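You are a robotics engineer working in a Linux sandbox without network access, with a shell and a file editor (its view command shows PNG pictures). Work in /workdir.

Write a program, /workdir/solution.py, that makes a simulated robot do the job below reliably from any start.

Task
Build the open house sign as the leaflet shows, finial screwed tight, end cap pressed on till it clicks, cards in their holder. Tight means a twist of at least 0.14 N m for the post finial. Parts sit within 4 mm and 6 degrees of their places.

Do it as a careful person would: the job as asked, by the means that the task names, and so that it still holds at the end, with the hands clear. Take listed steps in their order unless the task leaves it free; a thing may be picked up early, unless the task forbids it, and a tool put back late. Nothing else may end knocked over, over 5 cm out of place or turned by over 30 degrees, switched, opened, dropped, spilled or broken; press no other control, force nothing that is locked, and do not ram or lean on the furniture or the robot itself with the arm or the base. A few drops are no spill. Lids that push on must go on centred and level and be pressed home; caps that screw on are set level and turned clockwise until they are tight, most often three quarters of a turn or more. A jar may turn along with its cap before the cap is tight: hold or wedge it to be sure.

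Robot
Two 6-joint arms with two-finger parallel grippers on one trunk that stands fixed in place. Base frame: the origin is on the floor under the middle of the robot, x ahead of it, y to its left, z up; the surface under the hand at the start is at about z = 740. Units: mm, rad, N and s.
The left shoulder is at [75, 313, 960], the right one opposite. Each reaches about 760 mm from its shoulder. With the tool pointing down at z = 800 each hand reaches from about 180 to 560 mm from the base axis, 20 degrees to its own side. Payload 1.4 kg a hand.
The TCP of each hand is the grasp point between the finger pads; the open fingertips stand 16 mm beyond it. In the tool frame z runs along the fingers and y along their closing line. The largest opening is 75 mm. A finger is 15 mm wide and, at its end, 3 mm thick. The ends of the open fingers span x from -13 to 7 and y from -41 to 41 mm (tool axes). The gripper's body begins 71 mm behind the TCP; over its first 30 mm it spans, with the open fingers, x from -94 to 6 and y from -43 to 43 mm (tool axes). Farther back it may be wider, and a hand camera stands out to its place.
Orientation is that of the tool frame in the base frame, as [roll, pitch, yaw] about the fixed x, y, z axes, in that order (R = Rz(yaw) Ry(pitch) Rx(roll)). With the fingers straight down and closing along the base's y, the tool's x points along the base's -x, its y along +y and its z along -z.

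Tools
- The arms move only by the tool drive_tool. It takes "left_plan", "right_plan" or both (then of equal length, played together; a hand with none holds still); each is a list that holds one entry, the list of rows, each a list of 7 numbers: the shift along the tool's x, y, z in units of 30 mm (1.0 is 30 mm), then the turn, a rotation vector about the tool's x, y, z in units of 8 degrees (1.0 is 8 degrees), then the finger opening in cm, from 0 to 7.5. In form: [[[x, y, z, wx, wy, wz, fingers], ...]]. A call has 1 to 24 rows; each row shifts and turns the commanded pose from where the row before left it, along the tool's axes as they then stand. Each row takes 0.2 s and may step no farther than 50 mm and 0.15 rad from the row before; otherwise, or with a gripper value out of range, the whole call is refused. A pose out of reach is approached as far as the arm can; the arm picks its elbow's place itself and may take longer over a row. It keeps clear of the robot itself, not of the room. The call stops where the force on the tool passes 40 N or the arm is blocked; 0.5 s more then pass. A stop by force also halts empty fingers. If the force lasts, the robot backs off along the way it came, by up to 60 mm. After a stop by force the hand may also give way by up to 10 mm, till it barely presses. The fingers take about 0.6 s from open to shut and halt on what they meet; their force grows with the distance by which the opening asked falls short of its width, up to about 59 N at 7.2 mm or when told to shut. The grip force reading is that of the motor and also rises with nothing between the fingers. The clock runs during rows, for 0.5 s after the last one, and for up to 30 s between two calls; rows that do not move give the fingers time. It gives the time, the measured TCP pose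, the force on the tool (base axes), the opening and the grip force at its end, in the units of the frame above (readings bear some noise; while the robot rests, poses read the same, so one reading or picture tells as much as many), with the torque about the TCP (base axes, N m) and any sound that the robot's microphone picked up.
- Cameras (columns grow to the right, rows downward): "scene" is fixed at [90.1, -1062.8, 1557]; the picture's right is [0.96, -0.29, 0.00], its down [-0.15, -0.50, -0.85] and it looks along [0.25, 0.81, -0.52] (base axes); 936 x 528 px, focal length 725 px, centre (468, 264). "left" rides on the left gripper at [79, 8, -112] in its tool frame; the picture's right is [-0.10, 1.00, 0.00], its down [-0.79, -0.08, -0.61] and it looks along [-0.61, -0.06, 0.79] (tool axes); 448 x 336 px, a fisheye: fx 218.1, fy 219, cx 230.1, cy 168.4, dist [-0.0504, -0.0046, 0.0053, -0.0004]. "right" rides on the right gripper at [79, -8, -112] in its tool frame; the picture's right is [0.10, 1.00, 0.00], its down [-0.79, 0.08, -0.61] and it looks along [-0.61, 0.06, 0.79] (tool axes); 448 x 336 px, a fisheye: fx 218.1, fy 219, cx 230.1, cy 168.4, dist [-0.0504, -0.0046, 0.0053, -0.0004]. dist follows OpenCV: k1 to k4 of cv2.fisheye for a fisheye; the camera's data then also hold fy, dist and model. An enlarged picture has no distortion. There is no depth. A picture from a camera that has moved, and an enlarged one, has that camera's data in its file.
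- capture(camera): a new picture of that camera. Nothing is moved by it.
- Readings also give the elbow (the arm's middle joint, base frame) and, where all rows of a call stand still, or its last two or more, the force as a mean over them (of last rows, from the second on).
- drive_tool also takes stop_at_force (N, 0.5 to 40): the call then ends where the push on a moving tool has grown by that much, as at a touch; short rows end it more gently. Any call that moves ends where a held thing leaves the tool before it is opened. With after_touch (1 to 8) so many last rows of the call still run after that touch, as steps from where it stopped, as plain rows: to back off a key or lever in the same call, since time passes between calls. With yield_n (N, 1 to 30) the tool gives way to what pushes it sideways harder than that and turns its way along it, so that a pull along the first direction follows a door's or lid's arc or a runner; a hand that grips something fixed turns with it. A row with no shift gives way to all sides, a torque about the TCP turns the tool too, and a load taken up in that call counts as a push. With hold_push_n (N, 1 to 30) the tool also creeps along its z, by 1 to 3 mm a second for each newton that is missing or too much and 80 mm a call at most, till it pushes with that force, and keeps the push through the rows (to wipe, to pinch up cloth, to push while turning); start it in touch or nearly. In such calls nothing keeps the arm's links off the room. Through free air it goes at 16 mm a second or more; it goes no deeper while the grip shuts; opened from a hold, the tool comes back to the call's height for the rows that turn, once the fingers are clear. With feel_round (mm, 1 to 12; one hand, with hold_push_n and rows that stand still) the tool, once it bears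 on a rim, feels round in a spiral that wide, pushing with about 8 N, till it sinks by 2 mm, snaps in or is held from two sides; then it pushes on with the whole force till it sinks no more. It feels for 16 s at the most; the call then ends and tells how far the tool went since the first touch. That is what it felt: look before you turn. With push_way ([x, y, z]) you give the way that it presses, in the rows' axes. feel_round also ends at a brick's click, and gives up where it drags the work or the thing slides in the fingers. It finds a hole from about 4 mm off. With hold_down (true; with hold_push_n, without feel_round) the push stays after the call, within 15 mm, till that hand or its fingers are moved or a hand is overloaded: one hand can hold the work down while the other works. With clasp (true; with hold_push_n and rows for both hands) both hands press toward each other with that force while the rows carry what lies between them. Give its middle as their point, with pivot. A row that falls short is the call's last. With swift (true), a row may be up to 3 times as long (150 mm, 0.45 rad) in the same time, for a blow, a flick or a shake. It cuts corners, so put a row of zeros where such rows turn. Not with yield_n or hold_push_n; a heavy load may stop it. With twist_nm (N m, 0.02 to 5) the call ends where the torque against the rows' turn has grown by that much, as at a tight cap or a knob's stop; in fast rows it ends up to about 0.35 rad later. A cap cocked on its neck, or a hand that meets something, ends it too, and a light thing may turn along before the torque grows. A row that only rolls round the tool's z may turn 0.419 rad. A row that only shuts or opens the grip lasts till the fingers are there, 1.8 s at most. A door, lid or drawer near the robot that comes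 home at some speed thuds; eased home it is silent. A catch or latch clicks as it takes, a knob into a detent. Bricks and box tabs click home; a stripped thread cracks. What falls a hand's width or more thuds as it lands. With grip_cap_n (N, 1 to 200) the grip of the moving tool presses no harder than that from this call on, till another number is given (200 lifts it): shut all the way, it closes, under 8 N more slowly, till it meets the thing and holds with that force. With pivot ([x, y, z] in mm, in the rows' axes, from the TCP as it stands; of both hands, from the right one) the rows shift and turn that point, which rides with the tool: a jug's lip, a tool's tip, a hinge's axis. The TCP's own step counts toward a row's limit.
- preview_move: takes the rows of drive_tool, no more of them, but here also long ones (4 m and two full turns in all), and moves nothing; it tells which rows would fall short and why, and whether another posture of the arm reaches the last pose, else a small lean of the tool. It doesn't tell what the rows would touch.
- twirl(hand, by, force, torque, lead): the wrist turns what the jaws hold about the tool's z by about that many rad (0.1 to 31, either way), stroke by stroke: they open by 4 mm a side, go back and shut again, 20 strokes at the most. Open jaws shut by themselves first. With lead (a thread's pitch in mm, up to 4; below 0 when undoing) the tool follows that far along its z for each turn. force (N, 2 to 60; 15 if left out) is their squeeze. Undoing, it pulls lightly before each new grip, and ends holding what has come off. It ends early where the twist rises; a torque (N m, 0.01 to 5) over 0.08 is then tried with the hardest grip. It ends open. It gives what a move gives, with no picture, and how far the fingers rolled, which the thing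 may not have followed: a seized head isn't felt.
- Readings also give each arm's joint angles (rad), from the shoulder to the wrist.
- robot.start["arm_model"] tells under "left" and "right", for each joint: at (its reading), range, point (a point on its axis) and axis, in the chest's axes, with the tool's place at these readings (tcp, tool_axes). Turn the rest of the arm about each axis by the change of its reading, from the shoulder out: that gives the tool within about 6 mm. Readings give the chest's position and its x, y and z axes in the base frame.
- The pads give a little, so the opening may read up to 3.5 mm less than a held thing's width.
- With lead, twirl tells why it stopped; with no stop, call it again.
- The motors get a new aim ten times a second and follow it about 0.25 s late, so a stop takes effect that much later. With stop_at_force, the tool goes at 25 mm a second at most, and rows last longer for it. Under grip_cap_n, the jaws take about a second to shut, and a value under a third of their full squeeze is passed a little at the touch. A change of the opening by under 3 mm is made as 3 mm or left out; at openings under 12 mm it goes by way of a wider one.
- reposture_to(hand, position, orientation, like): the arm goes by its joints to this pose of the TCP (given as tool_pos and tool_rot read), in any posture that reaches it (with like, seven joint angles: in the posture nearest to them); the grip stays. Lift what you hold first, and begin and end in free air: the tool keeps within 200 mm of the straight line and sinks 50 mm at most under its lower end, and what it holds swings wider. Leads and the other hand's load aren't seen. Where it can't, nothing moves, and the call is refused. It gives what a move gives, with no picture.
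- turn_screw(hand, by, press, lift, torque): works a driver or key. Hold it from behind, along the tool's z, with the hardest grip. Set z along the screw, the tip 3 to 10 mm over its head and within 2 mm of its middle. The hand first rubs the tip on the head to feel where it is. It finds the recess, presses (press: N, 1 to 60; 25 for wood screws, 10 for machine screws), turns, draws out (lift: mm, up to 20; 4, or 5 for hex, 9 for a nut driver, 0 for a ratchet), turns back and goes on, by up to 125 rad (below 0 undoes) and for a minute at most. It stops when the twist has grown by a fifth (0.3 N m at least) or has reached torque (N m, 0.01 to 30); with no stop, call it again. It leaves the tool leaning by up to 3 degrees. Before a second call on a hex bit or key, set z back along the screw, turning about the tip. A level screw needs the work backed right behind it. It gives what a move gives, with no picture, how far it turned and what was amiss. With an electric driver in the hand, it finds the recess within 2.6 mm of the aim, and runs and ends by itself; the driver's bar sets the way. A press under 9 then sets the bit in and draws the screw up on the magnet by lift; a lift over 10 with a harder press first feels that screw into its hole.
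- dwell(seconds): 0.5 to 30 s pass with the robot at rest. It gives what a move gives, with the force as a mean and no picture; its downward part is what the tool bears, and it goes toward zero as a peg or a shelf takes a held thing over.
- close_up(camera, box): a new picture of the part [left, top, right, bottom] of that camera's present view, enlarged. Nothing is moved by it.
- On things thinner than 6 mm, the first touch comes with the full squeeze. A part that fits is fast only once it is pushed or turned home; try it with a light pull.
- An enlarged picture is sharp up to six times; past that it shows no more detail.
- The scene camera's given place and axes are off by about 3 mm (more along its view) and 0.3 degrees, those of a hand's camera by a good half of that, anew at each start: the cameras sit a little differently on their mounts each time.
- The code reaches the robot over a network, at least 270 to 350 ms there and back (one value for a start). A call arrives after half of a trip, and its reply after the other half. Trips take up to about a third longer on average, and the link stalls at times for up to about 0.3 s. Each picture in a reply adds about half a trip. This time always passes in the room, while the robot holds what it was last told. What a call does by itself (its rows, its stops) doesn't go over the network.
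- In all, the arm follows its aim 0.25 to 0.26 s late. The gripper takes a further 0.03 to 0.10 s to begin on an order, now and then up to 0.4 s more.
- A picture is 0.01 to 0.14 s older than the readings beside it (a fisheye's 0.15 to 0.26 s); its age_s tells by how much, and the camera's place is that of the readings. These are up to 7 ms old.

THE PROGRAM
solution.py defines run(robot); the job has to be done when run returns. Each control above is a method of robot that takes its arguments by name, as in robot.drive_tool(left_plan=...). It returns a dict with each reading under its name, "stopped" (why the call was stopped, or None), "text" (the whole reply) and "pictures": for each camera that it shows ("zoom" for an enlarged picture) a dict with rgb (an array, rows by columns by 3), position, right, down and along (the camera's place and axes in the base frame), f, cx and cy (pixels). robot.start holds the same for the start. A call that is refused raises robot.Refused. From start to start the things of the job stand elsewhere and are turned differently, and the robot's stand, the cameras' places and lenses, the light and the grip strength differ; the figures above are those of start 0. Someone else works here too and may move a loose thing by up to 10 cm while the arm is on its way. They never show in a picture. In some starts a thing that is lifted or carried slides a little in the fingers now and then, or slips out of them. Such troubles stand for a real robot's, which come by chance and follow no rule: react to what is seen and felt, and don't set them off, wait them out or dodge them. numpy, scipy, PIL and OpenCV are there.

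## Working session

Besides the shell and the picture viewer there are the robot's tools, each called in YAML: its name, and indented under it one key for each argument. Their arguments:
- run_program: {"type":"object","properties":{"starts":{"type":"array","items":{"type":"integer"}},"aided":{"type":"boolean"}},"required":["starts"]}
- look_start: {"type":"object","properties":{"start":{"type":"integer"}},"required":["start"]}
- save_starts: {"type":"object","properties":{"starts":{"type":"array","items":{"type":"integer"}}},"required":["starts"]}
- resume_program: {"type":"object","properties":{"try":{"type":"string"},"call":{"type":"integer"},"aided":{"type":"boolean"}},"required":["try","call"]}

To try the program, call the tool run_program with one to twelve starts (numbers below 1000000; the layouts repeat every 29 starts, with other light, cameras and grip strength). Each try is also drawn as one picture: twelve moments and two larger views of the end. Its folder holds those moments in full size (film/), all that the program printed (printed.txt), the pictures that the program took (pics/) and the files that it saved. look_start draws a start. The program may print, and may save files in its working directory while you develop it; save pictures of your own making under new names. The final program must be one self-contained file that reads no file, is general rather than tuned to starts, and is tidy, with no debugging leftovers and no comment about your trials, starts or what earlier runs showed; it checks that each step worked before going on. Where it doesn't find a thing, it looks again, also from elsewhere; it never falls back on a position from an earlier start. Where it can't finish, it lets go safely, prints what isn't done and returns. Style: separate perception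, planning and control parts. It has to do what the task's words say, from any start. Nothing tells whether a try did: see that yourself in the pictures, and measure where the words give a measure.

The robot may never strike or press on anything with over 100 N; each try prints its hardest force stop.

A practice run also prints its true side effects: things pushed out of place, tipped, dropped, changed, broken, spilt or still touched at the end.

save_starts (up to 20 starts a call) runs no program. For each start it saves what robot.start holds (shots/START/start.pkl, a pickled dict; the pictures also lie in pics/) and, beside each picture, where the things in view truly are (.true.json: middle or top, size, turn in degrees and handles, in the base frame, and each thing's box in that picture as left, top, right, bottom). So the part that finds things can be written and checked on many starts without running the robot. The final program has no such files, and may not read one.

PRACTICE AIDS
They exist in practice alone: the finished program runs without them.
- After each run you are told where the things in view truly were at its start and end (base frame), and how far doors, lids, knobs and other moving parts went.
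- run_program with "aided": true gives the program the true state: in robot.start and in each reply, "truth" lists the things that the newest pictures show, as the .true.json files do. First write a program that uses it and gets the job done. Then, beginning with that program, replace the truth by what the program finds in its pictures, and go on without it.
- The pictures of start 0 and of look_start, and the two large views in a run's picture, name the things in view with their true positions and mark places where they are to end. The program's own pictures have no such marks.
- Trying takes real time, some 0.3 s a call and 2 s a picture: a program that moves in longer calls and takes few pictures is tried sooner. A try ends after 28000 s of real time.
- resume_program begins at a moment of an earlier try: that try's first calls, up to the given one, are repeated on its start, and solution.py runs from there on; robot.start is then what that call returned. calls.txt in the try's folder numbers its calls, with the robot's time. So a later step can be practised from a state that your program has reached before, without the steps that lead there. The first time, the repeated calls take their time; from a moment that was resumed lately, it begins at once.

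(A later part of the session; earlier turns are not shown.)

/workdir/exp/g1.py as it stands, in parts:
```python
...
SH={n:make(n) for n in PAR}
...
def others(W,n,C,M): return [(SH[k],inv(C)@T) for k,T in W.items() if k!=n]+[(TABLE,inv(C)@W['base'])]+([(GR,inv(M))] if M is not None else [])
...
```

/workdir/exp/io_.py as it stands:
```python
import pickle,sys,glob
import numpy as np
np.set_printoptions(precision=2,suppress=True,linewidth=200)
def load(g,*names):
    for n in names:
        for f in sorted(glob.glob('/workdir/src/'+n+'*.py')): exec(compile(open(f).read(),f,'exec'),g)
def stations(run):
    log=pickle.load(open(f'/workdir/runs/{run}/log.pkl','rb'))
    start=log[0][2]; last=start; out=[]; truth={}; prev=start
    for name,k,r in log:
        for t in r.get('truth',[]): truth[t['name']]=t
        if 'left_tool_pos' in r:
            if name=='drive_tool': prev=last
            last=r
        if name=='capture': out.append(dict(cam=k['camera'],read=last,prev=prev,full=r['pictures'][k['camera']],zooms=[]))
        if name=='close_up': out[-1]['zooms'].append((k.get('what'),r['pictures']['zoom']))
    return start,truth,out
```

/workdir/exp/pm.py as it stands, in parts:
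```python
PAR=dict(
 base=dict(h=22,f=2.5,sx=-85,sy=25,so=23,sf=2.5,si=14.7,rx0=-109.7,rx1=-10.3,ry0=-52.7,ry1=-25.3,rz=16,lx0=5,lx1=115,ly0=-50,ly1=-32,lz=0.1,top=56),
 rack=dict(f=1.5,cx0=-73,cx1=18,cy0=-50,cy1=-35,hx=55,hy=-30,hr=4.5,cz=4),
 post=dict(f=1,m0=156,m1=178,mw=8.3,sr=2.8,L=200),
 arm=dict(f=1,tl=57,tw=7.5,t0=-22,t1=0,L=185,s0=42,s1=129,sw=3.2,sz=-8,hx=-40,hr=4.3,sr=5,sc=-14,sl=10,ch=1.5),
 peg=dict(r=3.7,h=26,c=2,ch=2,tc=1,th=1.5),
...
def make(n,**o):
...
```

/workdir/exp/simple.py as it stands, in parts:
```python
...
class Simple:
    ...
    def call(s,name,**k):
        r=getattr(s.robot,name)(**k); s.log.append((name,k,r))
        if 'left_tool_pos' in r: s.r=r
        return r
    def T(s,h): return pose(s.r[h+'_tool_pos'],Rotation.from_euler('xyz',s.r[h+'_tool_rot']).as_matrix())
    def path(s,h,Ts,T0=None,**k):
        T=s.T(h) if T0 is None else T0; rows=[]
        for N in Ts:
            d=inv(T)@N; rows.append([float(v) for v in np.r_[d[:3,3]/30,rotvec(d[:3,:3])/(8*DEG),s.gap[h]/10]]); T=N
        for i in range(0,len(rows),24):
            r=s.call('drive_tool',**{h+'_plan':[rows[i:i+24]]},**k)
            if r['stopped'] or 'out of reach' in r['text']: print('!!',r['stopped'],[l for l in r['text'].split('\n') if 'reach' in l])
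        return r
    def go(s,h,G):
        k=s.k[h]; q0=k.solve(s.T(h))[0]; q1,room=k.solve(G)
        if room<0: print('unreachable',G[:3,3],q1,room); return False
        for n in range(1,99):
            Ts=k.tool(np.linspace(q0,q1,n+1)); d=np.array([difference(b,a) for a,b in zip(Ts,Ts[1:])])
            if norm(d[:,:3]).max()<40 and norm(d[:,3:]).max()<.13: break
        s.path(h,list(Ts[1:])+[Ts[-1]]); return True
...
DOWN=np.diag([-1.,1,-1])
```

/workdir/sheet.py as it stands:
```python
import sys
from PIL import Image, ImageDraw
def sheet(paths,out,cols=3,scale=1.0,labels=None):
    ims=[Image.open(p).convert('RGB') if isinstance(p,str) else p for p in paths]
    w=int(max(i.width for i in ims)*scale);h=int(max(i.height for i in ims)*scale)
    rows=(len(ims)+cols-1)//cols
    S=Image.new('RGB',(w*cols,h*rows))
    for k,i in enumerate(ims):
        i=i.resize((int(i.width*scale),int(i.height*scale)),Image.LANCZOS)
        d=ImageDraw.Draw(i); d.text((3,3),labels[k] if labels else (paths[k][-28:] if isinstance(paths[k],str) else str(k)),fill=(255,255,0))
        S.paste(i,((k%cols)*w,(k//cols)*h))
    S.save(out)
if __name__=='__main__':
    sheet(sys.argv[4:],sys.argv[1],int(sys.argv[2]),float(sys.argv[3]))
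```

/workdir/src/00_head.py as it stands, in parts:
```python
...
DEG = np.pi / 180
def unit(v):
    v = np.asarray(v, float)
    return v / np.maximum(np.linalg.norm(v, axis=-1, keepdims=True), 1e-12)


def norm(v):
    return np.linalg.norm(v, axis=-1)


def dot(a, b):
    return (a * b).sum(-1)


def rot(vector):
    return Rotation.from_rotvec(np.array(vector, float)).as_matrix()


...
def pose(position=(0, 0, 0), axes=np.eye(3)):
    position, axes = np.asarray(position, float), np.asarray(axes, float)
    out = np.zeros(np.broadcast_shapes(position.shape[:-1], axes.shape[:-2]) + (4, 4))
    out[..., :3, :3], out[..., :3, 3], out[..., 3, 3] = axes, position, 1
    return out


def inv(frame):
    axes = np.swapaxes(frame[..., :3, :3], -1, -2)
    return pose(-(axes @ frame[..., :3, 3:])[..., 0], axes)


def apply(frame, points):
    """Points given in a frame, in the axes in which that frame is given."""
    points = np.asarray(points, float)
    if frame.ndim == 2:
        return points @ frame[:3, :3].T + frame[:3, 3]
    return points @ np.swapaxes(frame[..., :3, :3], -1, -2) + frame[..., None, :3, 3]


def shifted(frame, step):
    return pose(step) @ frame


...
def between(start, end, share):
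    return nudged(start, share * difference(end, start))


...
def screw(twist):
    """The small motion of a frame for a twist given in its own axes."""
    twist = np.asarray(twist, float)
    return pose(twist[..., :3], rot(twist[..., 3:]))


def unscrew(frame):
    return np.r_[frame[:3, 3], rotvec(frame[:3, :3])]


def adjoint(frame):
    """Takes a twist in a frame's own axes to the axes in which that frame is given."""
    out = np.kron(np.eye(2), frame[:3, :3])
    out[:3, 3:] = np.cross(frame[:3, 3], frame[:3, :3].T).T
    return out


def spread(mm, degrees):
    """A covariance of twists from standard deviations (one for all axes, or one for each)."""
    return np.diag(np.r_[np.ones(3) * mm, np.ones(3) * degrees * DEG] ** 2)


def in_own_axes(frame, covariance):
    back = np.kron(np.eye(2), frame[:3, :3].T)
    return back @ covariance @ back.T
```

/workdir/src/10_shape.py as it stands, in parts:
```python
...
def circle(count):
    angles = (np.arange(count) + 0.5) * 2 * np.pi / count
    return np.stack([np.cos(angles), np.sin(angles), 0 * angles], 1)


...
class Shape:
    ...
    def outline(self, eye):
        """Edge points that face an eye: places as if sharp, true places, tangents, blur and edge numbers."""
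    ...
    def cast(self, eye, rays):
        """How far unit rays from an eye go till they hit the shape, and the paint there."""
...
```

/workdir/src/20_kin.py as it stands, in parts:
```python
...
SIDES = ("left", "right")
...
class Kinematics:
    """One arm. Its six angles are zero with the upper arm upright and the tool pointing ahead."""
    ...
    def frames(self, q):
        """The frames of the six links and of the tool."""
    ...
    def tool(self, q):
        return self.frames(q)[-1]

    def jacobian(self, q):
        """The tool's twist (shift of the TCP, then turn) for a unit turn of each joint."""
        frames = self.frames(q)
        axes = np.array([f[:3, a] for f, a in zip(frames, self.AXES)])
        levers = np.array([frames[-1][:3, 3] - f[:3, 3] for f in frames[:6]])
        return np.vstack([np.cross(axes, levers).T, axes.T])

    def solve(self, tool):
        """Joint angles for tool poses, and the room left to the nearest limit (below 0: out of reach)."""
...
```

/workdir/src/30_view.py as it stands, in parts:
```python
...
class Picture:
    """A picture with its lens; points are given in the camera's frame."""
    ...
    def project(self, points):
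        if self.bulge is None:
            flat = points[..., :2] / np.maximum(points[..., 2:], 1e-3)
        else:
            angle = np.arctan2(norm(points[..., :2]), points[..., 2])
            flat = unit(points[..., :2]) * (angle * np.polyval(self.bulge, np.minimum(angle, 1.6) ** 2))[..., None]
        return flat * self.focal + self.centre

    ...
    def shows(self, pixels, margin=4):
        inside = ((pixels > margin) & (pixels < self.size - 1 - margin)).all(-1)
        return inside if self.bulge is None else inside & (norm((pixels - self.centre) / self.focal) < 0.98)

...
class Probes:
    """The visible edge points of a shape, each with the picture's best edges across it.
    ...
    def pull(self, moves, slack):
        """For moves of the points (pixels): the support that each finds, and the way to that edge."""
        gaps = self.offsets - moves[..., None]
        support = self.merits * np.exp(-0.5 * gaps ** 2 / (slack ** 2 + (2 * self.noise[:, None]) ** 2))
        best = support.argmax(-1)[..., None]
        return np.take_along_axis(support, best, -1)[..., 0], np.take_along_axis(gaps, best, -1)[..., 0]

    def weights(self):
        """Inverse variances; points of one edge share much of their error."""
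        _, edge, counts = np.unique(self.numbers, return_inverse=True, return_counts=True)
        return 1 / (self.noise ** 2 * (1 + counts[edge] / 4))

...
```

View /workdir/v/a.png

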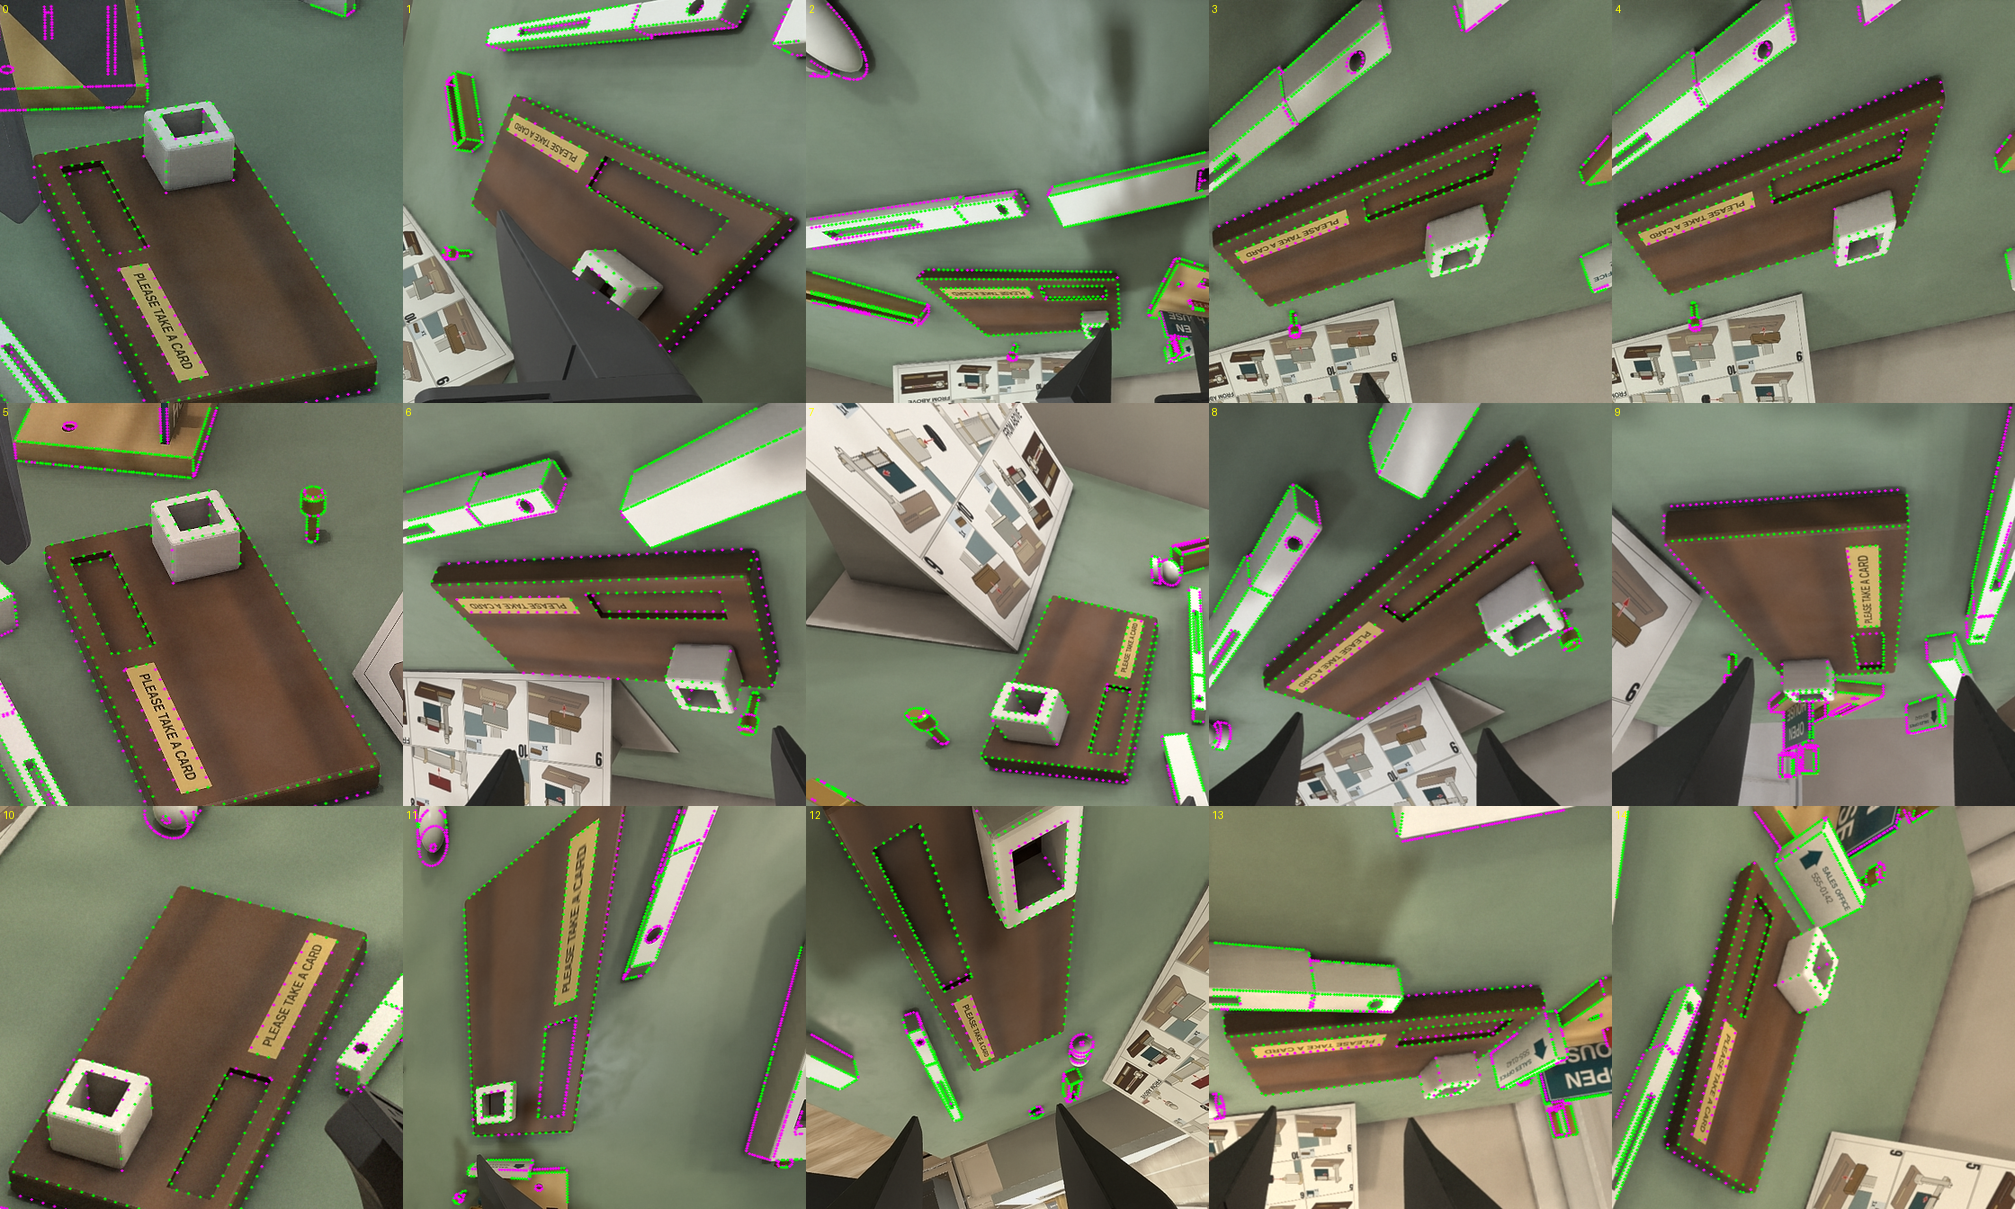

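```bash
cd /workdir; cat > exp/g2.py <<'EOF'
exec(open('/workdir/exp/g1.py').read().split("if __name__")[0])
from scipy.spatial import cKDTree
import os
def mk(d):
    p=Picture.__new__(Picture); p.__dict__.update(d); p.rgb=p.rgb.astype('f4'); return p
DB=pickle.load(open('/workdir/exp/db.pkl','rb'))
INT={}
if os.path.exists('/workdir/exp/ba.pkl'):
    P_,INT,Ws,Cs=pickle.load(open('/workdir/exp/ba.pkl','rb'))
    for n in PAR: PAR[n].update({k:v for k,v in P_[n].items() if k in PAR[n]})
    for run in DB:
        DB[run][0].update(Ws[run])
        for s,C in zip(DB[run][1],Cs[run]): s['C']=C
SH.update({n:make(n) for n in PAR})
def pics(run,s):
    for n,d in [(None,s['P'])]+s['Z']:
        p=mk(d); key=(s['cam']=='scene',n is None); v=INT.setdefault(key,np.zeros(3))
        p.centre=p.centre+v[:2]; p.focal=p.focal*(1+v[2]/1000); yield n,p,key
if __name__=='__main__':
 exec(sys.argv[2] if len(sys.argv)>2 else '')
 for mm in eval(sys.argv[1]):
    SH.update({n:make(n) for n in PAR}); PS={n:[make(n,**{k:v+.25}) for k,v in PAR[n].items()] for n in PAR}
    idx={}; prior=[]
    def ix(key,sig):
        if key not in idx: idx[key]=np.arange(len(prior),len(prior)+len(sig)); prior.extend(sig)
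        return idx[key]
    H=np.zeros((1400,1400)); g=np.zeros(1400); sup=[]
    for run,(W,S,st) in DB.items():
        for n in W:
            i=ix((run,n),[30]*6)
            cv=spread(.001,.0001) if n=='base' else spread(2,5) if n in('finial','panel','rider') else spread([2,2,.001],[.0001,.0001,1])
            H[np.ix_(i,i)]+=np.linalg.inv(in_own_axes(W[n],cv))
        for si,s in enumerate(S):
            C=s['C']
            for what,pic,key in pics(run,s):
                for n in W:
                    F=inv(C)@W[n]; c=apply(F,SH[n].middle)
                    if n!=what and (n not in('base','post','arm','rack','holder','cards') or not pic.shows(pic.project(c))): continue
                    p=Probes(pic,SH[n],F,others(W,n,C,s['M']),spread(mm+.2,0),250 if n==what else 80)
                    if p.count<10: continue
                    sc=norm(p.gain[:,:3]); su,gap=p.pull(np.zeros(p.count),(mm*sc)[:,None]); w=su*p.weights(); sup.append(su.mean())
                    eye=inv(F)[:3,3]; o=SH[n].outline(eye); P0,T0,N0=o[1][p.pick],o[2][p.pick],o[4][p.pick]
                    Jp=np.zeros((p.count,len(PS[n])))
                    if n==what:
                      for k,sh in enumerate(PS[n]):
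                        o=sh.outline(eye); d,j=cKDTree(np.c_[o[1],o[4]*100]).query(np.c_[P0,N0*100]); D=o[1][j]-P0; t=unit(T0+o[2][j]); D-=t*dot(D,t)[:,None]
                        Jp[:,k]=dot(D,p.gain[:,:3])/.25*(d<1.5)
                    Ji=np.c_[p.across,dot(p.across,pic.project(apply(F,P0))-pic.centre)/1000]
                    J=np.hstack([p.gain,-p.gain@adjoint(inv(F)),Jp,Ji])
                    i=np.r_[ix((run,n),None),ix((run,si),[10]*3+[.1]*3),ix(n,[.5]*len(PS[n])),ix(key,[.3,.3,1])]
                    H[np.ix_(i,i)]+=(J.T*w)@J; g[i]+=(J.T*w)@gap
    N=len(prior); x=np.linalg.solve(H[:N,:N]+np.diag(1/np.array(prior)**2),g[:N])
    for key,i in idx.items():
        if key in PAR:
            for k,d in zip(PAR[key],x[i]): PAR[key][k]+=d
            for k in PAR[key]:
                if k in('f','sf'): PAR[key][k]=max(0,PAR[key][k])
        elif key in INT: INT[key]+=x[i]
        elif key[1] in PAR: DB[key[0]][0][key[1]]=DB[key[0]][0][key[1]]@screw(x[i])
        else: s=DB[key[0]][1][key[1]]; s['C']=s['C']@screw(x[i])
    print(mm,np.mean(sup),flush=True)
    pickle.dump((PAR,INT,{r:DB[r][0] for r in DB},{r:[s['C'] for s in DB[r][1]] for r in DB}),open('/workdir/exp/ba.pkl','wb'))
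 for n in PAR: print(n,' '.join(f'{k}={v:.2f}' for k,v in PAR[n].items()))
 print(INT)
 for r in DB:
    W=DB[r][0]; print([unscrew(inv(W['rack'])@W[n])*[1,1,1,57,57,57] for n in('panel','rider')],W['finial'][:3,2:].T.ravel())
EOF
export OMP_NUM_THREADS=1 OPENBLAS_NUM_THREADS=1; time python3 exp/g2.py "[1.5,1.2,1,.7,.5,.3,.2,.1]" "PAR['base'].update(ly0=-52,ly1=-28)"
```

```text
1.5 0.6546471785393578
1.2 0.6914134770545048
1 0.692893832756003
0.7 0.6876504958011986
0.5 0.6854791268986673
0.3 0.6836942330872142
0.2 0.6852154623482409
0.1 0.683808466857255
base h=21.76 f=2.90 sx=-85.06 sy=25.02 so=23.09 sf=3.08 si=14.04 rx0=-109.77 rx1=-10.36 ry0=-52.62 ry1=-25.38 rz=16.83 lx0=4.82 lx1=115.17 ly0=-49.23 ly1=-31.00 lz=0.55 top=55.88
rack f=1.07 cx0=-70.37 cx1=21.33 cy0=-53.16 cy1=-38.31 hx=57.50 hy=-29.80 hr=4.57 cz=4.00
post f=1.51 m0=150.34 m1=172.41 mw=8.19 sr=2.74 L=200.16
arm f=0.95 tl=56.01 tw=7.93 t0=-21.83 t1=-0.22 L=185.60 s0=43.07 s1=129.85 sw=2.75 sz=-0.05 hx=-39.73 hr=3.98 sr=4.88 sc=-13.82 sl=11.02 ch=1.33
peg r=3.87 h=25.94 c=2.00 ch=2.12 tc=-0.16 th=-0.07
panel h=79.11 t=2.38 lx=52.02 lw=5.09 iw=9.03 z0=85.80 z1=88.94 z2=119.56 f=1.15 ow=12.28 top=122.68
rider f=0.99 t=2.54
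holder f=1.02 ix=45.45 iy=7.43 iz=4.12
cards f=1.09 t=6.62 h=50.84 l=44.60
cap h=13.57 d=3.80 r=14.78
finial r=16.02 h=11.12 R=15.00 c=26.80 hr=3.29 f=0.04
{(True, True): array([-0.04, -0.04, -0.75]), (True, False): array([-0.14, -0.15, -0.67]), (False, True): array([ 0.03, -0.07, -0.55]), (False, False): array([0.23, 0.14, 0.08])}
[array([-0.4 , 42.22,  4.57, -0.04, -0.02, -0.08]), array([-26.35,   0.19,   8.01,  -0.15,   0.04,  -0.07])] [ -0.07   1.     0.   243.07 -88.48 754.87]
[array([-0.73, 42.2 ,  4.53,  0.02, -0.  , -0.07]), array([-26.69,   0.15,   7.76,  -0.01,   0.19,  -0.01])] [  -0.99   -0.11    0.    427.17 -326.    754.82]
[array([-0.44, 42.05,  4.51, -0.21, -0.02, -0.01]), array([-26.47,   0.44,   7.96,   0.22,   0.04,   0.02])] [  -0.02   -1.      0.04  619.53 -167.33  754.57]
real	2m6.401s
user	2m5.486s
sys	0m0.515s
```

```bash
cd /workdir; cat > exp/g3.py <<'EOF'
exec(open('/workdir/exp/g2.py').read().split("if __name__=='__main__':\n exec")[0])
ims=[]
for n,pt,rad,k in [('base',(-85,25,56),30,2),('post',(14,0,175),40,2),('arm',(-30,0,0),38,2),('arm',(160,0,-5),45,2),('peg',(0,0,20),22,2),('cap',(0,0,9),22,2),('finial',(0,0,20),27,2),('panel',(52,0,100),28,2)]:
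    c=[]
    for run,(W,S,st) in DB.items():
        for s in S:
            for what,d in s['Z']:
                P=apply(inv(s['C'])@W[n],pt); uv=P[:2]/P[2]*d['focal']+d['centre']; sc=d['focal'][0]/norm(P)
                if P[2]>0 and (uv>sc*rad*.7).all() and (uv<d['size']-sc*rad*.7).all() and cast(others(W,n,s['C'],s['M']),unit(P)[None])[0][0]>norm(P) and not(run=='006_start0' and s['cam']=='scene' and n=='panel'): c.append((sc,len(c),run,s,d,uv))
    for sc,_,run,s,d,uv in sorted(c)[::-1][:k]:
        W=DB[run][0]; p=mk(d); p.centre=p.centre+INT[(s['cam']=='scene',False)][:2]; z=220/(sc*rad)
        im=cv2.warpAffine(p.rgb.astype('u1'),np.array([[z,0,220-z*uv[0]],[0,z,220-z*uv[1]]]),(440,440),flags=cv2.INTER_CUBIC)
        pr=Probes(p,SH[n],inv(s['C'])@W[n],others(W,n,s['C'],s['M']),spread(0,0),200)
        for u in pr.pixels[::1]: cv2.circle(im,tuple(int(x) for x in ((u-uv)*z+220)*16),14,(255,0,255),-1,cv2.LINE_AA,4)
        ims.append(Image.fromarray(im))
sheet(ims,'v/a.png',4,1)
EOF
python3 exp/g3.py
```

```text
(no output)
```

View /workdir/v/a.png

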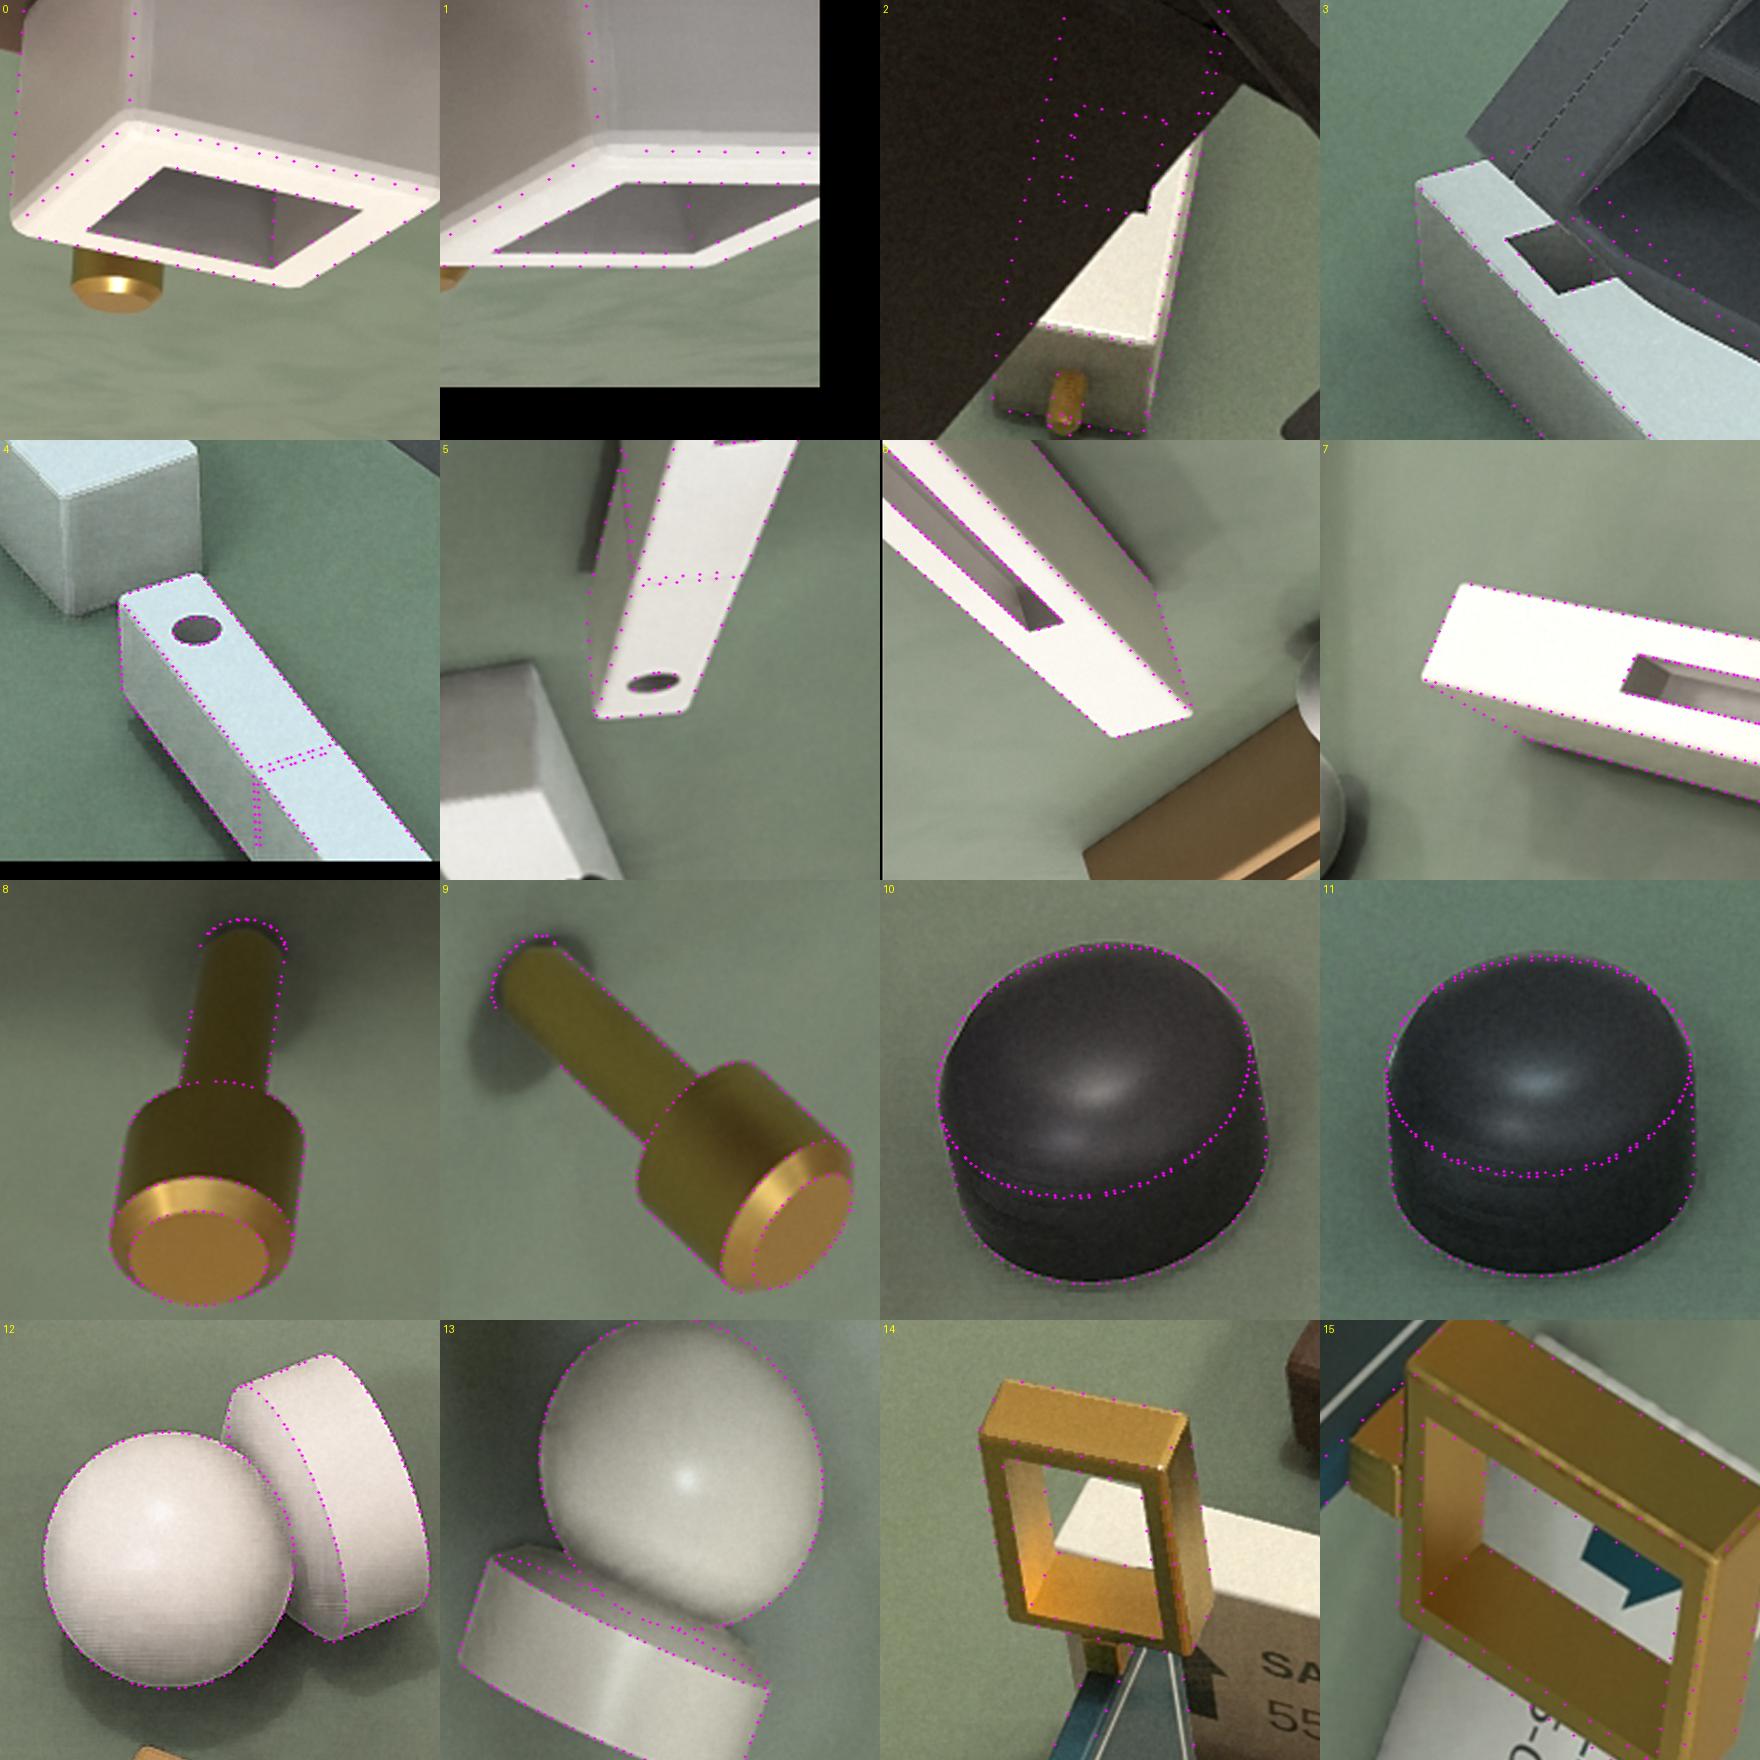

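```bash
cd /workdir; cat > exp/g4.py <<'EOF'
exec(open('/workdir/exp/g2.py').read().split("if __name__=='__main__':\n exec")[0])
D={}
for run,(W,S,st) in DB.items():
    print(run,'scene err',unscrew(inv(S[0]['P']['read_pose'])@S[0]['C'])*[1,1,1,57.3,57.3,57.3])
    for h in SIDES:
        K=Kinematics(h,st); rows=[]
        for s in S:
            if s['cam']!=h: continue
            T=rT(s['read'],h); q=K.solve(T)[0]; qr=(np.array(s['read'][h+'_joint angles'])[K.READ_INDEX]-K.READ_ZERO)*K.signs
            qp=K.solve(rT(s['prev'],h))[0]
            rows.append(dict(T=T,q=q,qr=qr,qp=qp,C=s['C'],M=s['M'],w=np.r_[s['read'][h+'_mean force'],np.array(s['read'][h+'_torque'])*1000]))
        D[run,h]=(rows,{k:st[k] for k in('arm_model','chest position')})
        e=np.array([unscrew(inv(r['T'])@r['C']@inv(r['M'])) for r in rows])*[1,1,1,57.3,57.3,57.3]
        print(h,'ik-read',np.abs([r['q']-r['qr'] for r in rows]).max(0)*1000,'M',unscrew(rows[0]['M']),'err mean',e.mean(0),'sd',e.std(0))
pickle.dump(D,open('exp/kin.pkl','wb'))
EOF
python3 exp/g4.py; cat > exp/g5.py <<'EOF'
import sys; sys.path.insert(0,'/workdir/exp')
from io_ import *
load(globals(),'00','20')
D=pickle.load(open('exp/kin.pkl','rb'))
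def grav(K,q):
    F=K.frames(q); tau=np.zeros(6)
    for l,m,c in [(1,1.47,(0,0,132)),(2,.98,(122,0,54)),(3,.47,(58,0,54)),(4,.40,(0,0,0)),(5,.55,(75,0,0))]:
        P=apply(F[l],c)
        for j in range(l+1): tau[j]+=np.cross(P-F[j][:3,3],-Z*9.81*m)@F[j][:3,K.AXES[j]]/1000
    return tau
U=np.array([1,1,1,57.3,57.3,57.3])
def fit(feats,show=True):
  for key,(rows,st) in D.items():
    K=Kinematics(key[1],st); A=[];b=[]
    for r in rows:
        J=np.kron(np.eye(2),r['T'][:3,:3].T)@K.jacobian(r['q'])*DEG; t=grav(K,r['q'])
        f=dict(off=J[:,:5],mount=np.diag(1/U),flex=(J*t)[:,1:5],back=(J*np.tanh(t/.1))[:,3:5],dir=J*np.sign(r['q']-r['qp']),base=adjoint(inv(r['T'])@pose(K.origin))[:,:5]/U[:5],scale=J*r['q'],sin=np.hstack([J*np.sin(r['q']),J*np.cos(r['q'])]))
        A.append(np.hstack([f[k] for k in feats])); E=inv(r['T'])@r['C']@inv(r['M']); e=unscrew(E); b.append(e)
    Wt=np.array([1,1,1,300,300,300]); A=np.array(A);b=np.array(b)
    x=np.linalg.lstsq(np.vstack([(A*Wt[:,None]).reshape(-1,A.shape[2]),np.eye(A.shape[2])*.1]),np.r_[(b*Wt).ravel(),np.zeros(A.shape[2])],rcond=None)[0]
    print(key[0][4:],key[1][0],'res',((b-A@x)*U).std(0),*(np.split(x,np.cumsum([f[k].shape[1] for k in feats])[:-1]) if show else []))
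if __name__=='__main__':
  for fs in (['off','mount'],['off','mount','flex'],['off','mount','flex','dir'],['off','mount','flex','base','dir'],['off','mount','flex','scale','dir']): print(fs); fit(fs)
EOF
python3 exp/g5.py
```

```text
006_start0 scene err [ 1.78 -1.63  5.35  0.02  0.09 -0.12]
left ik-read [1.78 2.32 4.89 3.78 2.04 2.19] M [  79.36    7.73 -112.7    -0.5    -0.55    1.6 ] err mean [-0.79 -0.49  1.66  0.2  -1.06  6.75] sd [2.93 2.74 1.87 0.9  0.47 0.6 ]
right ik-read [1.44 2.03 2.76 3.06 2.33 2.12] M [  78.43   -9.22 -112.86   -0.53   -0.48    1.41] err mean [ 2.75 -0.28  2.85  0.9  -0.38 -4.03] sd [2.02 1.71 2.13 0.73 1.08 0.12]
006_start8 scene err [ 0.07 -0.56 -6.1  -0.08  0.05  0.26]
left ik-read [1.77 2.55 4.02 3.72 1.55 3.17] M [  79.09    8.13 -113.06   -0.49   -0.55    1.6 ] err mean [ 2.45  1.6   1.84 -0.79 -0.21 -1.64] sd [2.84 1.75 1.19 0.48 1.04 0.33]
right ik-read [2.45 2.63 2.24 4.48 2.47 2.73] M [  78.34   -9.13 -113.09   -0.53   -0.48    1.42] err mean [ 0.93 -2.83  3.96  0.93  0.81 -2.65] sd [3.09 2.79 2.12 1.33 1.28 0.91]
006_start11 scene err [ 0.31  2.15  4.2  -0.07  0.11  0.12]
left ik-read [1.66 1.93 3.88 4.84 1.65 2.31] M [  78.94    7.46 -112.54   -0.49   -0.55    1.6 ] err mean [ 1.2   3.67  6.65 -1.66  0.26  2.3 ] sd [3.54 2.53 2.15 1.23 1.67 0.98]
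right ik-read [1.56 2.62 3.92 3.8  1.87 2.36] M [  78.37   -9.03 -112.91   -0.53   -0.48    1.42] err mean [ 0.8   2.31 -0.96  0.05  0.39  5.86] sd [4.79 3.54 2.97 0.59 0.56 0.65]
['off', 'mount']
start0 l res [1.84 2.01 1.14 0.52 0.41 0.25] [-0.5  -0.37  0.8  -1.67  0.68] [ 0.02  0.89  0.12 -0.04 -0.21  6.22]
start0 r res [1.36 0.85 0.6  0.22 0.22 0.17] [ 0.84  0.41 -0.31  0.01 -1.81] [ 2.75 -0.5   1.34  0.15  0.   -3.39]
start8 l res [1.18 1.25 0.68 0.23 0.2  0.25] [-0.03  0.29  0.04  0.26  1.29] [ 2.59 -1.02 -0.03  0.11  0.03 -1.6 ]
start8 r res [2.73 2.24 1.71 0.17 0.17 0.18] [-0.16  1.13 -1.77  2.8  -0.69] [-0.11 -0.57  3.88  0.03 -0.02 -2.8 ]
start11 l res [1.86 1.83 1.4  0.24 0.23 0.21] [-0.42  0.81 -1.47  2.55  2.08] [ 0.86  1.03  6.52 -0.05  0.01  2.37]
start11 r res [1.3  1.61 0.66 0.25 0.26 0.14] [-0.87  0.21  0.03  0.92  0.25] [-0.32  6.07 -1.03 -0.3  -0.07  5.09]
['off', 'mount', 'flex']
start0 l res [1.87 1.88 1.05 0.47 0.39 0.24] [-0.52 -1.04  1.19 -2.03  0.67] [-0.22  1.04  0.52 -0.13 -0.2   6.19] [ 0.07 -0.06  0.64 -0.68]
start0 r res [1.35 0.83 0.57 0.2  0.21 0.17] [ 0.86  0.46 -0.53 -0.13 -1.81] [ 2.73 -0.61  1.6   0.15 -0.01 -3.37] [-0.01  0.03  0.27  0.02]
start8 l res [0.94 0.85 0.74 0.19 0.17 0.2 ] [-0.11 -0.1  -1.19  0.04  1.35] [ 2.19 -0.71 -0.1   0.06  0.07 -1.71] [ 0.04  0.26  0.15 -0.55]
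start8 r res [1.96 1.53 1.24 0.24 0.22 0.21] [-0.1   1.76 -2.66  2.46 -0.73] [ 0.   -0.91  3.66  0.03  0.   -2.73] [-0.07  0.14  0.48 -0.78]
start11 l res [1.61 1.59 1.29 0.27 0.24 0.15] [-0.43  1.07 -1.42  2.08  2.11] [ 1.02  1.23  6.44 -0.07  0.02  2.37] [-0.03 -0.02  0.67 -0.5 ]
start11 r res [1.26 1.4  0.69 0.26 0.21 0.16] [-0.83  0.33 -1.19  0.79  0.2 ] [-0.42  5.87 -1.24 -0.28 -0.07  5.14] [-0.01  0.23  0.1  -0.63]
['off', 'mount', 'flex', 'dir']
start0 l res [1.83 1.81 1.07 0.44 0.38 0.23] [-0.55 -1.21  1.14 -1.98  0.66] [-0.49  1.09  0.39 -0.11 -0.28  6.15] [ 0.1  -0.05  0.6  -1.21] [-0.04 -0.12 -0.03 -0.06 -0.2   0.02]
start0 r res [1.32 0.72 0.55 0.19 0.2  0.16] [ 0.86  0.41 -0.47 -0.13 -1.82] [ 2.68 -0.7   1.57  0.17 -0.04 -3.36] [-0.    0.02  0.29 -0.28] [-0.04 -0.03 -0.01 -0.03 -0.11 -0.07]
start8 l res [0.81 0.92 0.71 0.14 0.17 0.19] [-0.11 -0.19 -1.13  0.08  1.32] [ 2.14 -0.72 -0.26  0.07  0.03 -1.71] [ 0.05  0.25  0.07 -0.92] [-0.04 -0.06 -0.   -0.07 -0.14 -0.04]
start8 r res [1.78 1.5  1.26 0.25 0.23 0.19] [-0.11  1.5  -3.03  2.55 -0.73] [-0.04 -0.98  3.73  0.04 -0.03 -2.74] [-0.03  0.2   0.44 -1.09] [-0.04 -0.06  0.08 -0.02 -0.08 -0.1 ]
start11 l res [1.26 1.39 1.25 0.24 0.24 0.16] [-0.42  0.94 -1.55  2.24  2.08] [ 0.95  1.21  6.1  -0.07 -0.01  2.4 ] [ 0.   -0.    0.46 -0.73] [-0.12 -0.06  0.12  0.02 -0.14 -0.03]
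start11 r res [1.18 1.23 0.56 0.23 0.22 0.15] [-0.81  0.18 -1.25  0.65  0.16] [-0.37  5.92 -1.52 -0.33 -0.09  5.18] [ 0.02  0.23  0.28 -0.73] [-0.07 -0.07  0.07  0.07 -0.12 -0.06]
['off', 'mount', 'flex', 'base', 'dir']
start0 l res [0.32 0.44 0.35 0.09 0.07 0.06] [ 0.23  0.62  0.06 -1.63  0.15] [-2.28  2.95  0.71  0.09 -0.06  6.52] [0.04 0.05 0.53 0.92] [-5.02 -5.67 -0.99  0.04 -1.42] [-0.02 -0.04 -0.02 -0.03 -0.04 -0.04]
start0 r res [0.53 0.53 0.32 0.05 0.06 0.09] [ 0.42  0.31 -0.19 -0.29 -1.6 ] [ 2.28 -1.49  1.7   0.05  0.02 -3.56] [0.03 0.05 0.37 1.08] [-0.6   4.1   0.25  0.06 -0.57] [-0.05 -0.03 -0.   -0.03 -0.09 -0.06]
start8 l res [0.46 0.57 0.37 0.06 0.08 0.08] [-0.18  0.72 -0.2   0.19  0.7 ] [ 1.63 -0.43  0.42  0.04 -0.   -2.05] [0.05 0.04 0.46 0.96] [ 0.88  1.06 -1.77 -0.06 -1.33] [-0.03 -0.05 -0.01 -0.02 -0.05 -0.06]
start8 r res [0.53 0.45 0.38 0.07 0.06 0.1 ] [ 0.04  0.34 -0.11  2.11 -0.47] [ 0.43 -1.23 -0.33  0.02 -0.09 -2.47] [0.04 0.02 0.42 0.83] [ 9.24  2.58 -2.23 -0.03 -0.82] [-0.01 -0.02  0.02 -0.01 -0.09 -0.09]
start11 l res [0.66 0.49 0.37 0.06 0.06 0.09] [-0.73  0.12 -0.19  1.83  1.88] [ 0.69  1.24  2.63 -0.15 -0.09  2.05] [0.06 0.07 0.49 1.11] [ 8.34 -0.9  -2.74 -0.15 -1.04] [-0.08 -0.08 -0.   -0.02 -0.07 -0.03]
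start11 r res [0.48 0.46 0.47 0.07 0.07 0.09] [-0.36  0.35  0.12  0.7   0.46] [-0.3   6.2  -1.43 -0.22 -0.08  5.82] [0.04 0.02 0.4  0.69] [ 3.6  -3.28 -2.02 -0.04 -1.05] [-0.11 -0.06  0.01 -0.   -0.1  -0.06]
['off', 'mount', 'flex', 'scale', 'dir']
start0 l res [1.55 1.8  0.88 0.37 0.37 0.17] [-0.29 -5.5   4.85 -3.44  0.7 ] [-0.5   1.11  1.55 -0.16 -0.22  6.16] [ 0.87 -0.8   1.75 -1.33] [ 0.53 -5.3   0.52  1.17  0.05  0.06] [-0.08 -0.07  0.01 -0.05 -0.21  0.01]
start0 r res [1.25 0.75 0.56 0.19 0.2  0.15] [ 0.85 -0.94  0.65 -0.1  -1.83] [ 2.64 -0.64  1.53  0.16 -0.03 -3.34] [ 0.26 -0.18  0.28  0.94] [ 0.04 -2.14 -0.16 -0.07  0.45 -0.03] [-0.04 -0.01  0.02 -0.02 -0.12 -0.06]
start8 l res [0.76 0.87 0.74 0.13 0.15 0.16] [ 0.16 -0.53 -0.97  0.59  1.32] [ 2.3  -0.56  0.57  0.02  0.07 -1.66] [ 0.1   0.22 -0.16 -2.77] [ 0.41 -0.4  -0.11 -0.35 -0.57  0.06] [-0.08 -0.05 -0.   -0.06 -0.17 -0.07]
start8 r res [1.51 1.14 1.43 0.23 0.21 0.19] [-0.02  1.27 -4.43  3.4  -0.75] [ 0.13 -0.78  3.6  -0.02 -0.03 -2.73] [ 0.01  0.42 -0.34 -3.66] [-0.23  0.12  0.65 -0.33 -1.05 -0.06] [-0.01 -0.06 -0.03  0.06 -0.07 -0.07]
start11 l res [0.96 1.24 1.35 0.23 0.24 0.17] [-0.45  0.82 -2.93  2.75  2.11] [ 0.92  1.21  6.22 -0.03 -0.04  2.42] [0.01 0.22 0.08 1.27] [-0.07  0.21  0.34 -0.17  0.62  0.06] [-0.11 -0.06  0.07  0.02 -0.15 -0.07]
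start11 r res [1.24 1.24 0.57 0.2  0.21 0.12] [-0.9   1.   -3.23  2.08  0.13] [-0.22  5.86 -1.04 -0.33 -0.04  5.14] [-0.15  0.6  -0.9  -3.83] [ 0.15  1.29 -0.04 -0.77 -1.01  0.05] [-0.09 -0.08  0.09  0.1  -0.09 -0.08]
```

```bash
cd /workdir; cat > exp/e4.py <<'EOF'
def run(robot):
    s=Simple(robot); h='right'; K=s.k[h]; out=[]
    s.go('left',s.k['left'].tool([0.9,-0.5,0.1,1.0,0,0]))
    G=pose([400,-380,850],rot([.2,-.4,0])@DOWN); s.go(h,shifted(G,[0,0,30]))
    r=s.call('reposture_to',hand=h,position=list(G[:3,3]),orientation=list(Rotation.from_matrix(G[:3,:3]).as_euler('xyz')))
    cmd=[G]; q0=K.solve(G)[0]
    def to(Ts,tag,**k):
        r=s.path(h,Ts,cmd[0],**k); cmd[0]=Ts[-1]
        q=K.solve(s.T(h))[0]; w=np.r_[np.array(r.get(h+'_mean force',r[h+'_contact_force']))/1000,r[h+'_torque']]
        out.append((tag,K.solve(cmd[0])[0],q,K.jacobian(q).T@w,cmd[0],s.T(h),w,r['time_s']))
    def toq(qs,tag): to([K.tool(q) for q in qs],tag)
    toq([q0]*2,'rest')
    amp=np.array([1,1,1,2,2,2])*.003
    for a in [*range(1,13),*range(11,-13,-1),*range(-11,1)]: toq([q0+a*amp]*3,'sweep')
    for i in range(3): toq([q0]*15,'wait')
    rng=np.random.default_rng(0)
    for i in range(16):
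        qa=K.solve(cmd[0])[0]; qb=q0+rng.normal(0,.05,6); toq([*np.linspace(qa,qb,6)[1:],qb,qb],'rand')
    for rep in (1,2):
      for i in range(8):
        qa=K.solve(cmd[0])[0]; qb=q0+rng.normal(0,.02,6); n=18//rep
        toq([*np.linspace(qa,qb,4)[1:]]+[qb+(-1)**k*(1-k/n)*amp*5 for k in range(n) for _ in range(rep)]+[qb,qb],'dither%d'%rep)
    s.gap[h]=0
    G2=pose([400,-380,770],DOWN); a=cmd[0]; to([between(a,G2,t) for t in np.linspace(0,1,9)[1:]]+[G2]*2,'down')
    for z in [*range(768,738,-2),740,740,*range(744,772,4)]: to([pose([400,-380,z],DOWN)]*4,'press')
    pickle.dump(out,open('out.pkl','wb'))
    a=cmd[0]; to([shifted(a,-Z*z) for z in range(3,31,3)],'stop',stop_at_force=5); print(s.r['text'])
    for i in range(3): to([cmd[0]]*3,'after')
    to([cmd[0]]*10,'hold',hold_push_n=8); print(s.r['text'].split('right_elbow')[1])
    for i in range(2): to([cmd[0]]*3,'after')
    pickle.dump(out,open('out.pkl','wb'))
EOF
cat src/00_head.py src/20_kin.py exp/simple.py exp/e4.py > solution.py
cat > exp/plot.py <<'EOF'
import numpy as np,cv2
from PIL import Image
def plot(series,title='',size=(400,300),line=True):
    im=np.full((size[1],size[0],3),255,'u1'); A=np.vstack([np.c_[x,y] for x,y in series]); lo,hi=A.min(0),A.max(0); hi=hi+1e-9
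    for (x,y),c in zip(series,[(200,0,0),(0,130,0),(0,0,220),(200,120,0),(150,0,150),(0,150,150)]*3):
        P=((np.c_[x,y]-lo)/(hi-lo)*[size[0]-60,-(size[1]-50)]+[45,size[1]-25]).astype(np.int32)
        if line: cv2.polylines(im,[P],False,c,1,cv2.LINE_AA)
        for p in P: cv2.circle(im,tuple(int(v) for v in p),2,c,-1)
    for t,p in [(f'{lo[1]:.3g}',(0,size[1]-25)),(f'{hi[1]:.3g}',(0,30)),(f'{lo[0]:.3g}',(40,size[1]-5)),(f'{hi[0]:.3g}',(size[0]-50,size[1]-5)),(title,(100,14))]: cv2.putText(im,t,p,0,.42,(0,0,0))
    return Image.fromarray(im)
EOF
```

```text
(no output)
```

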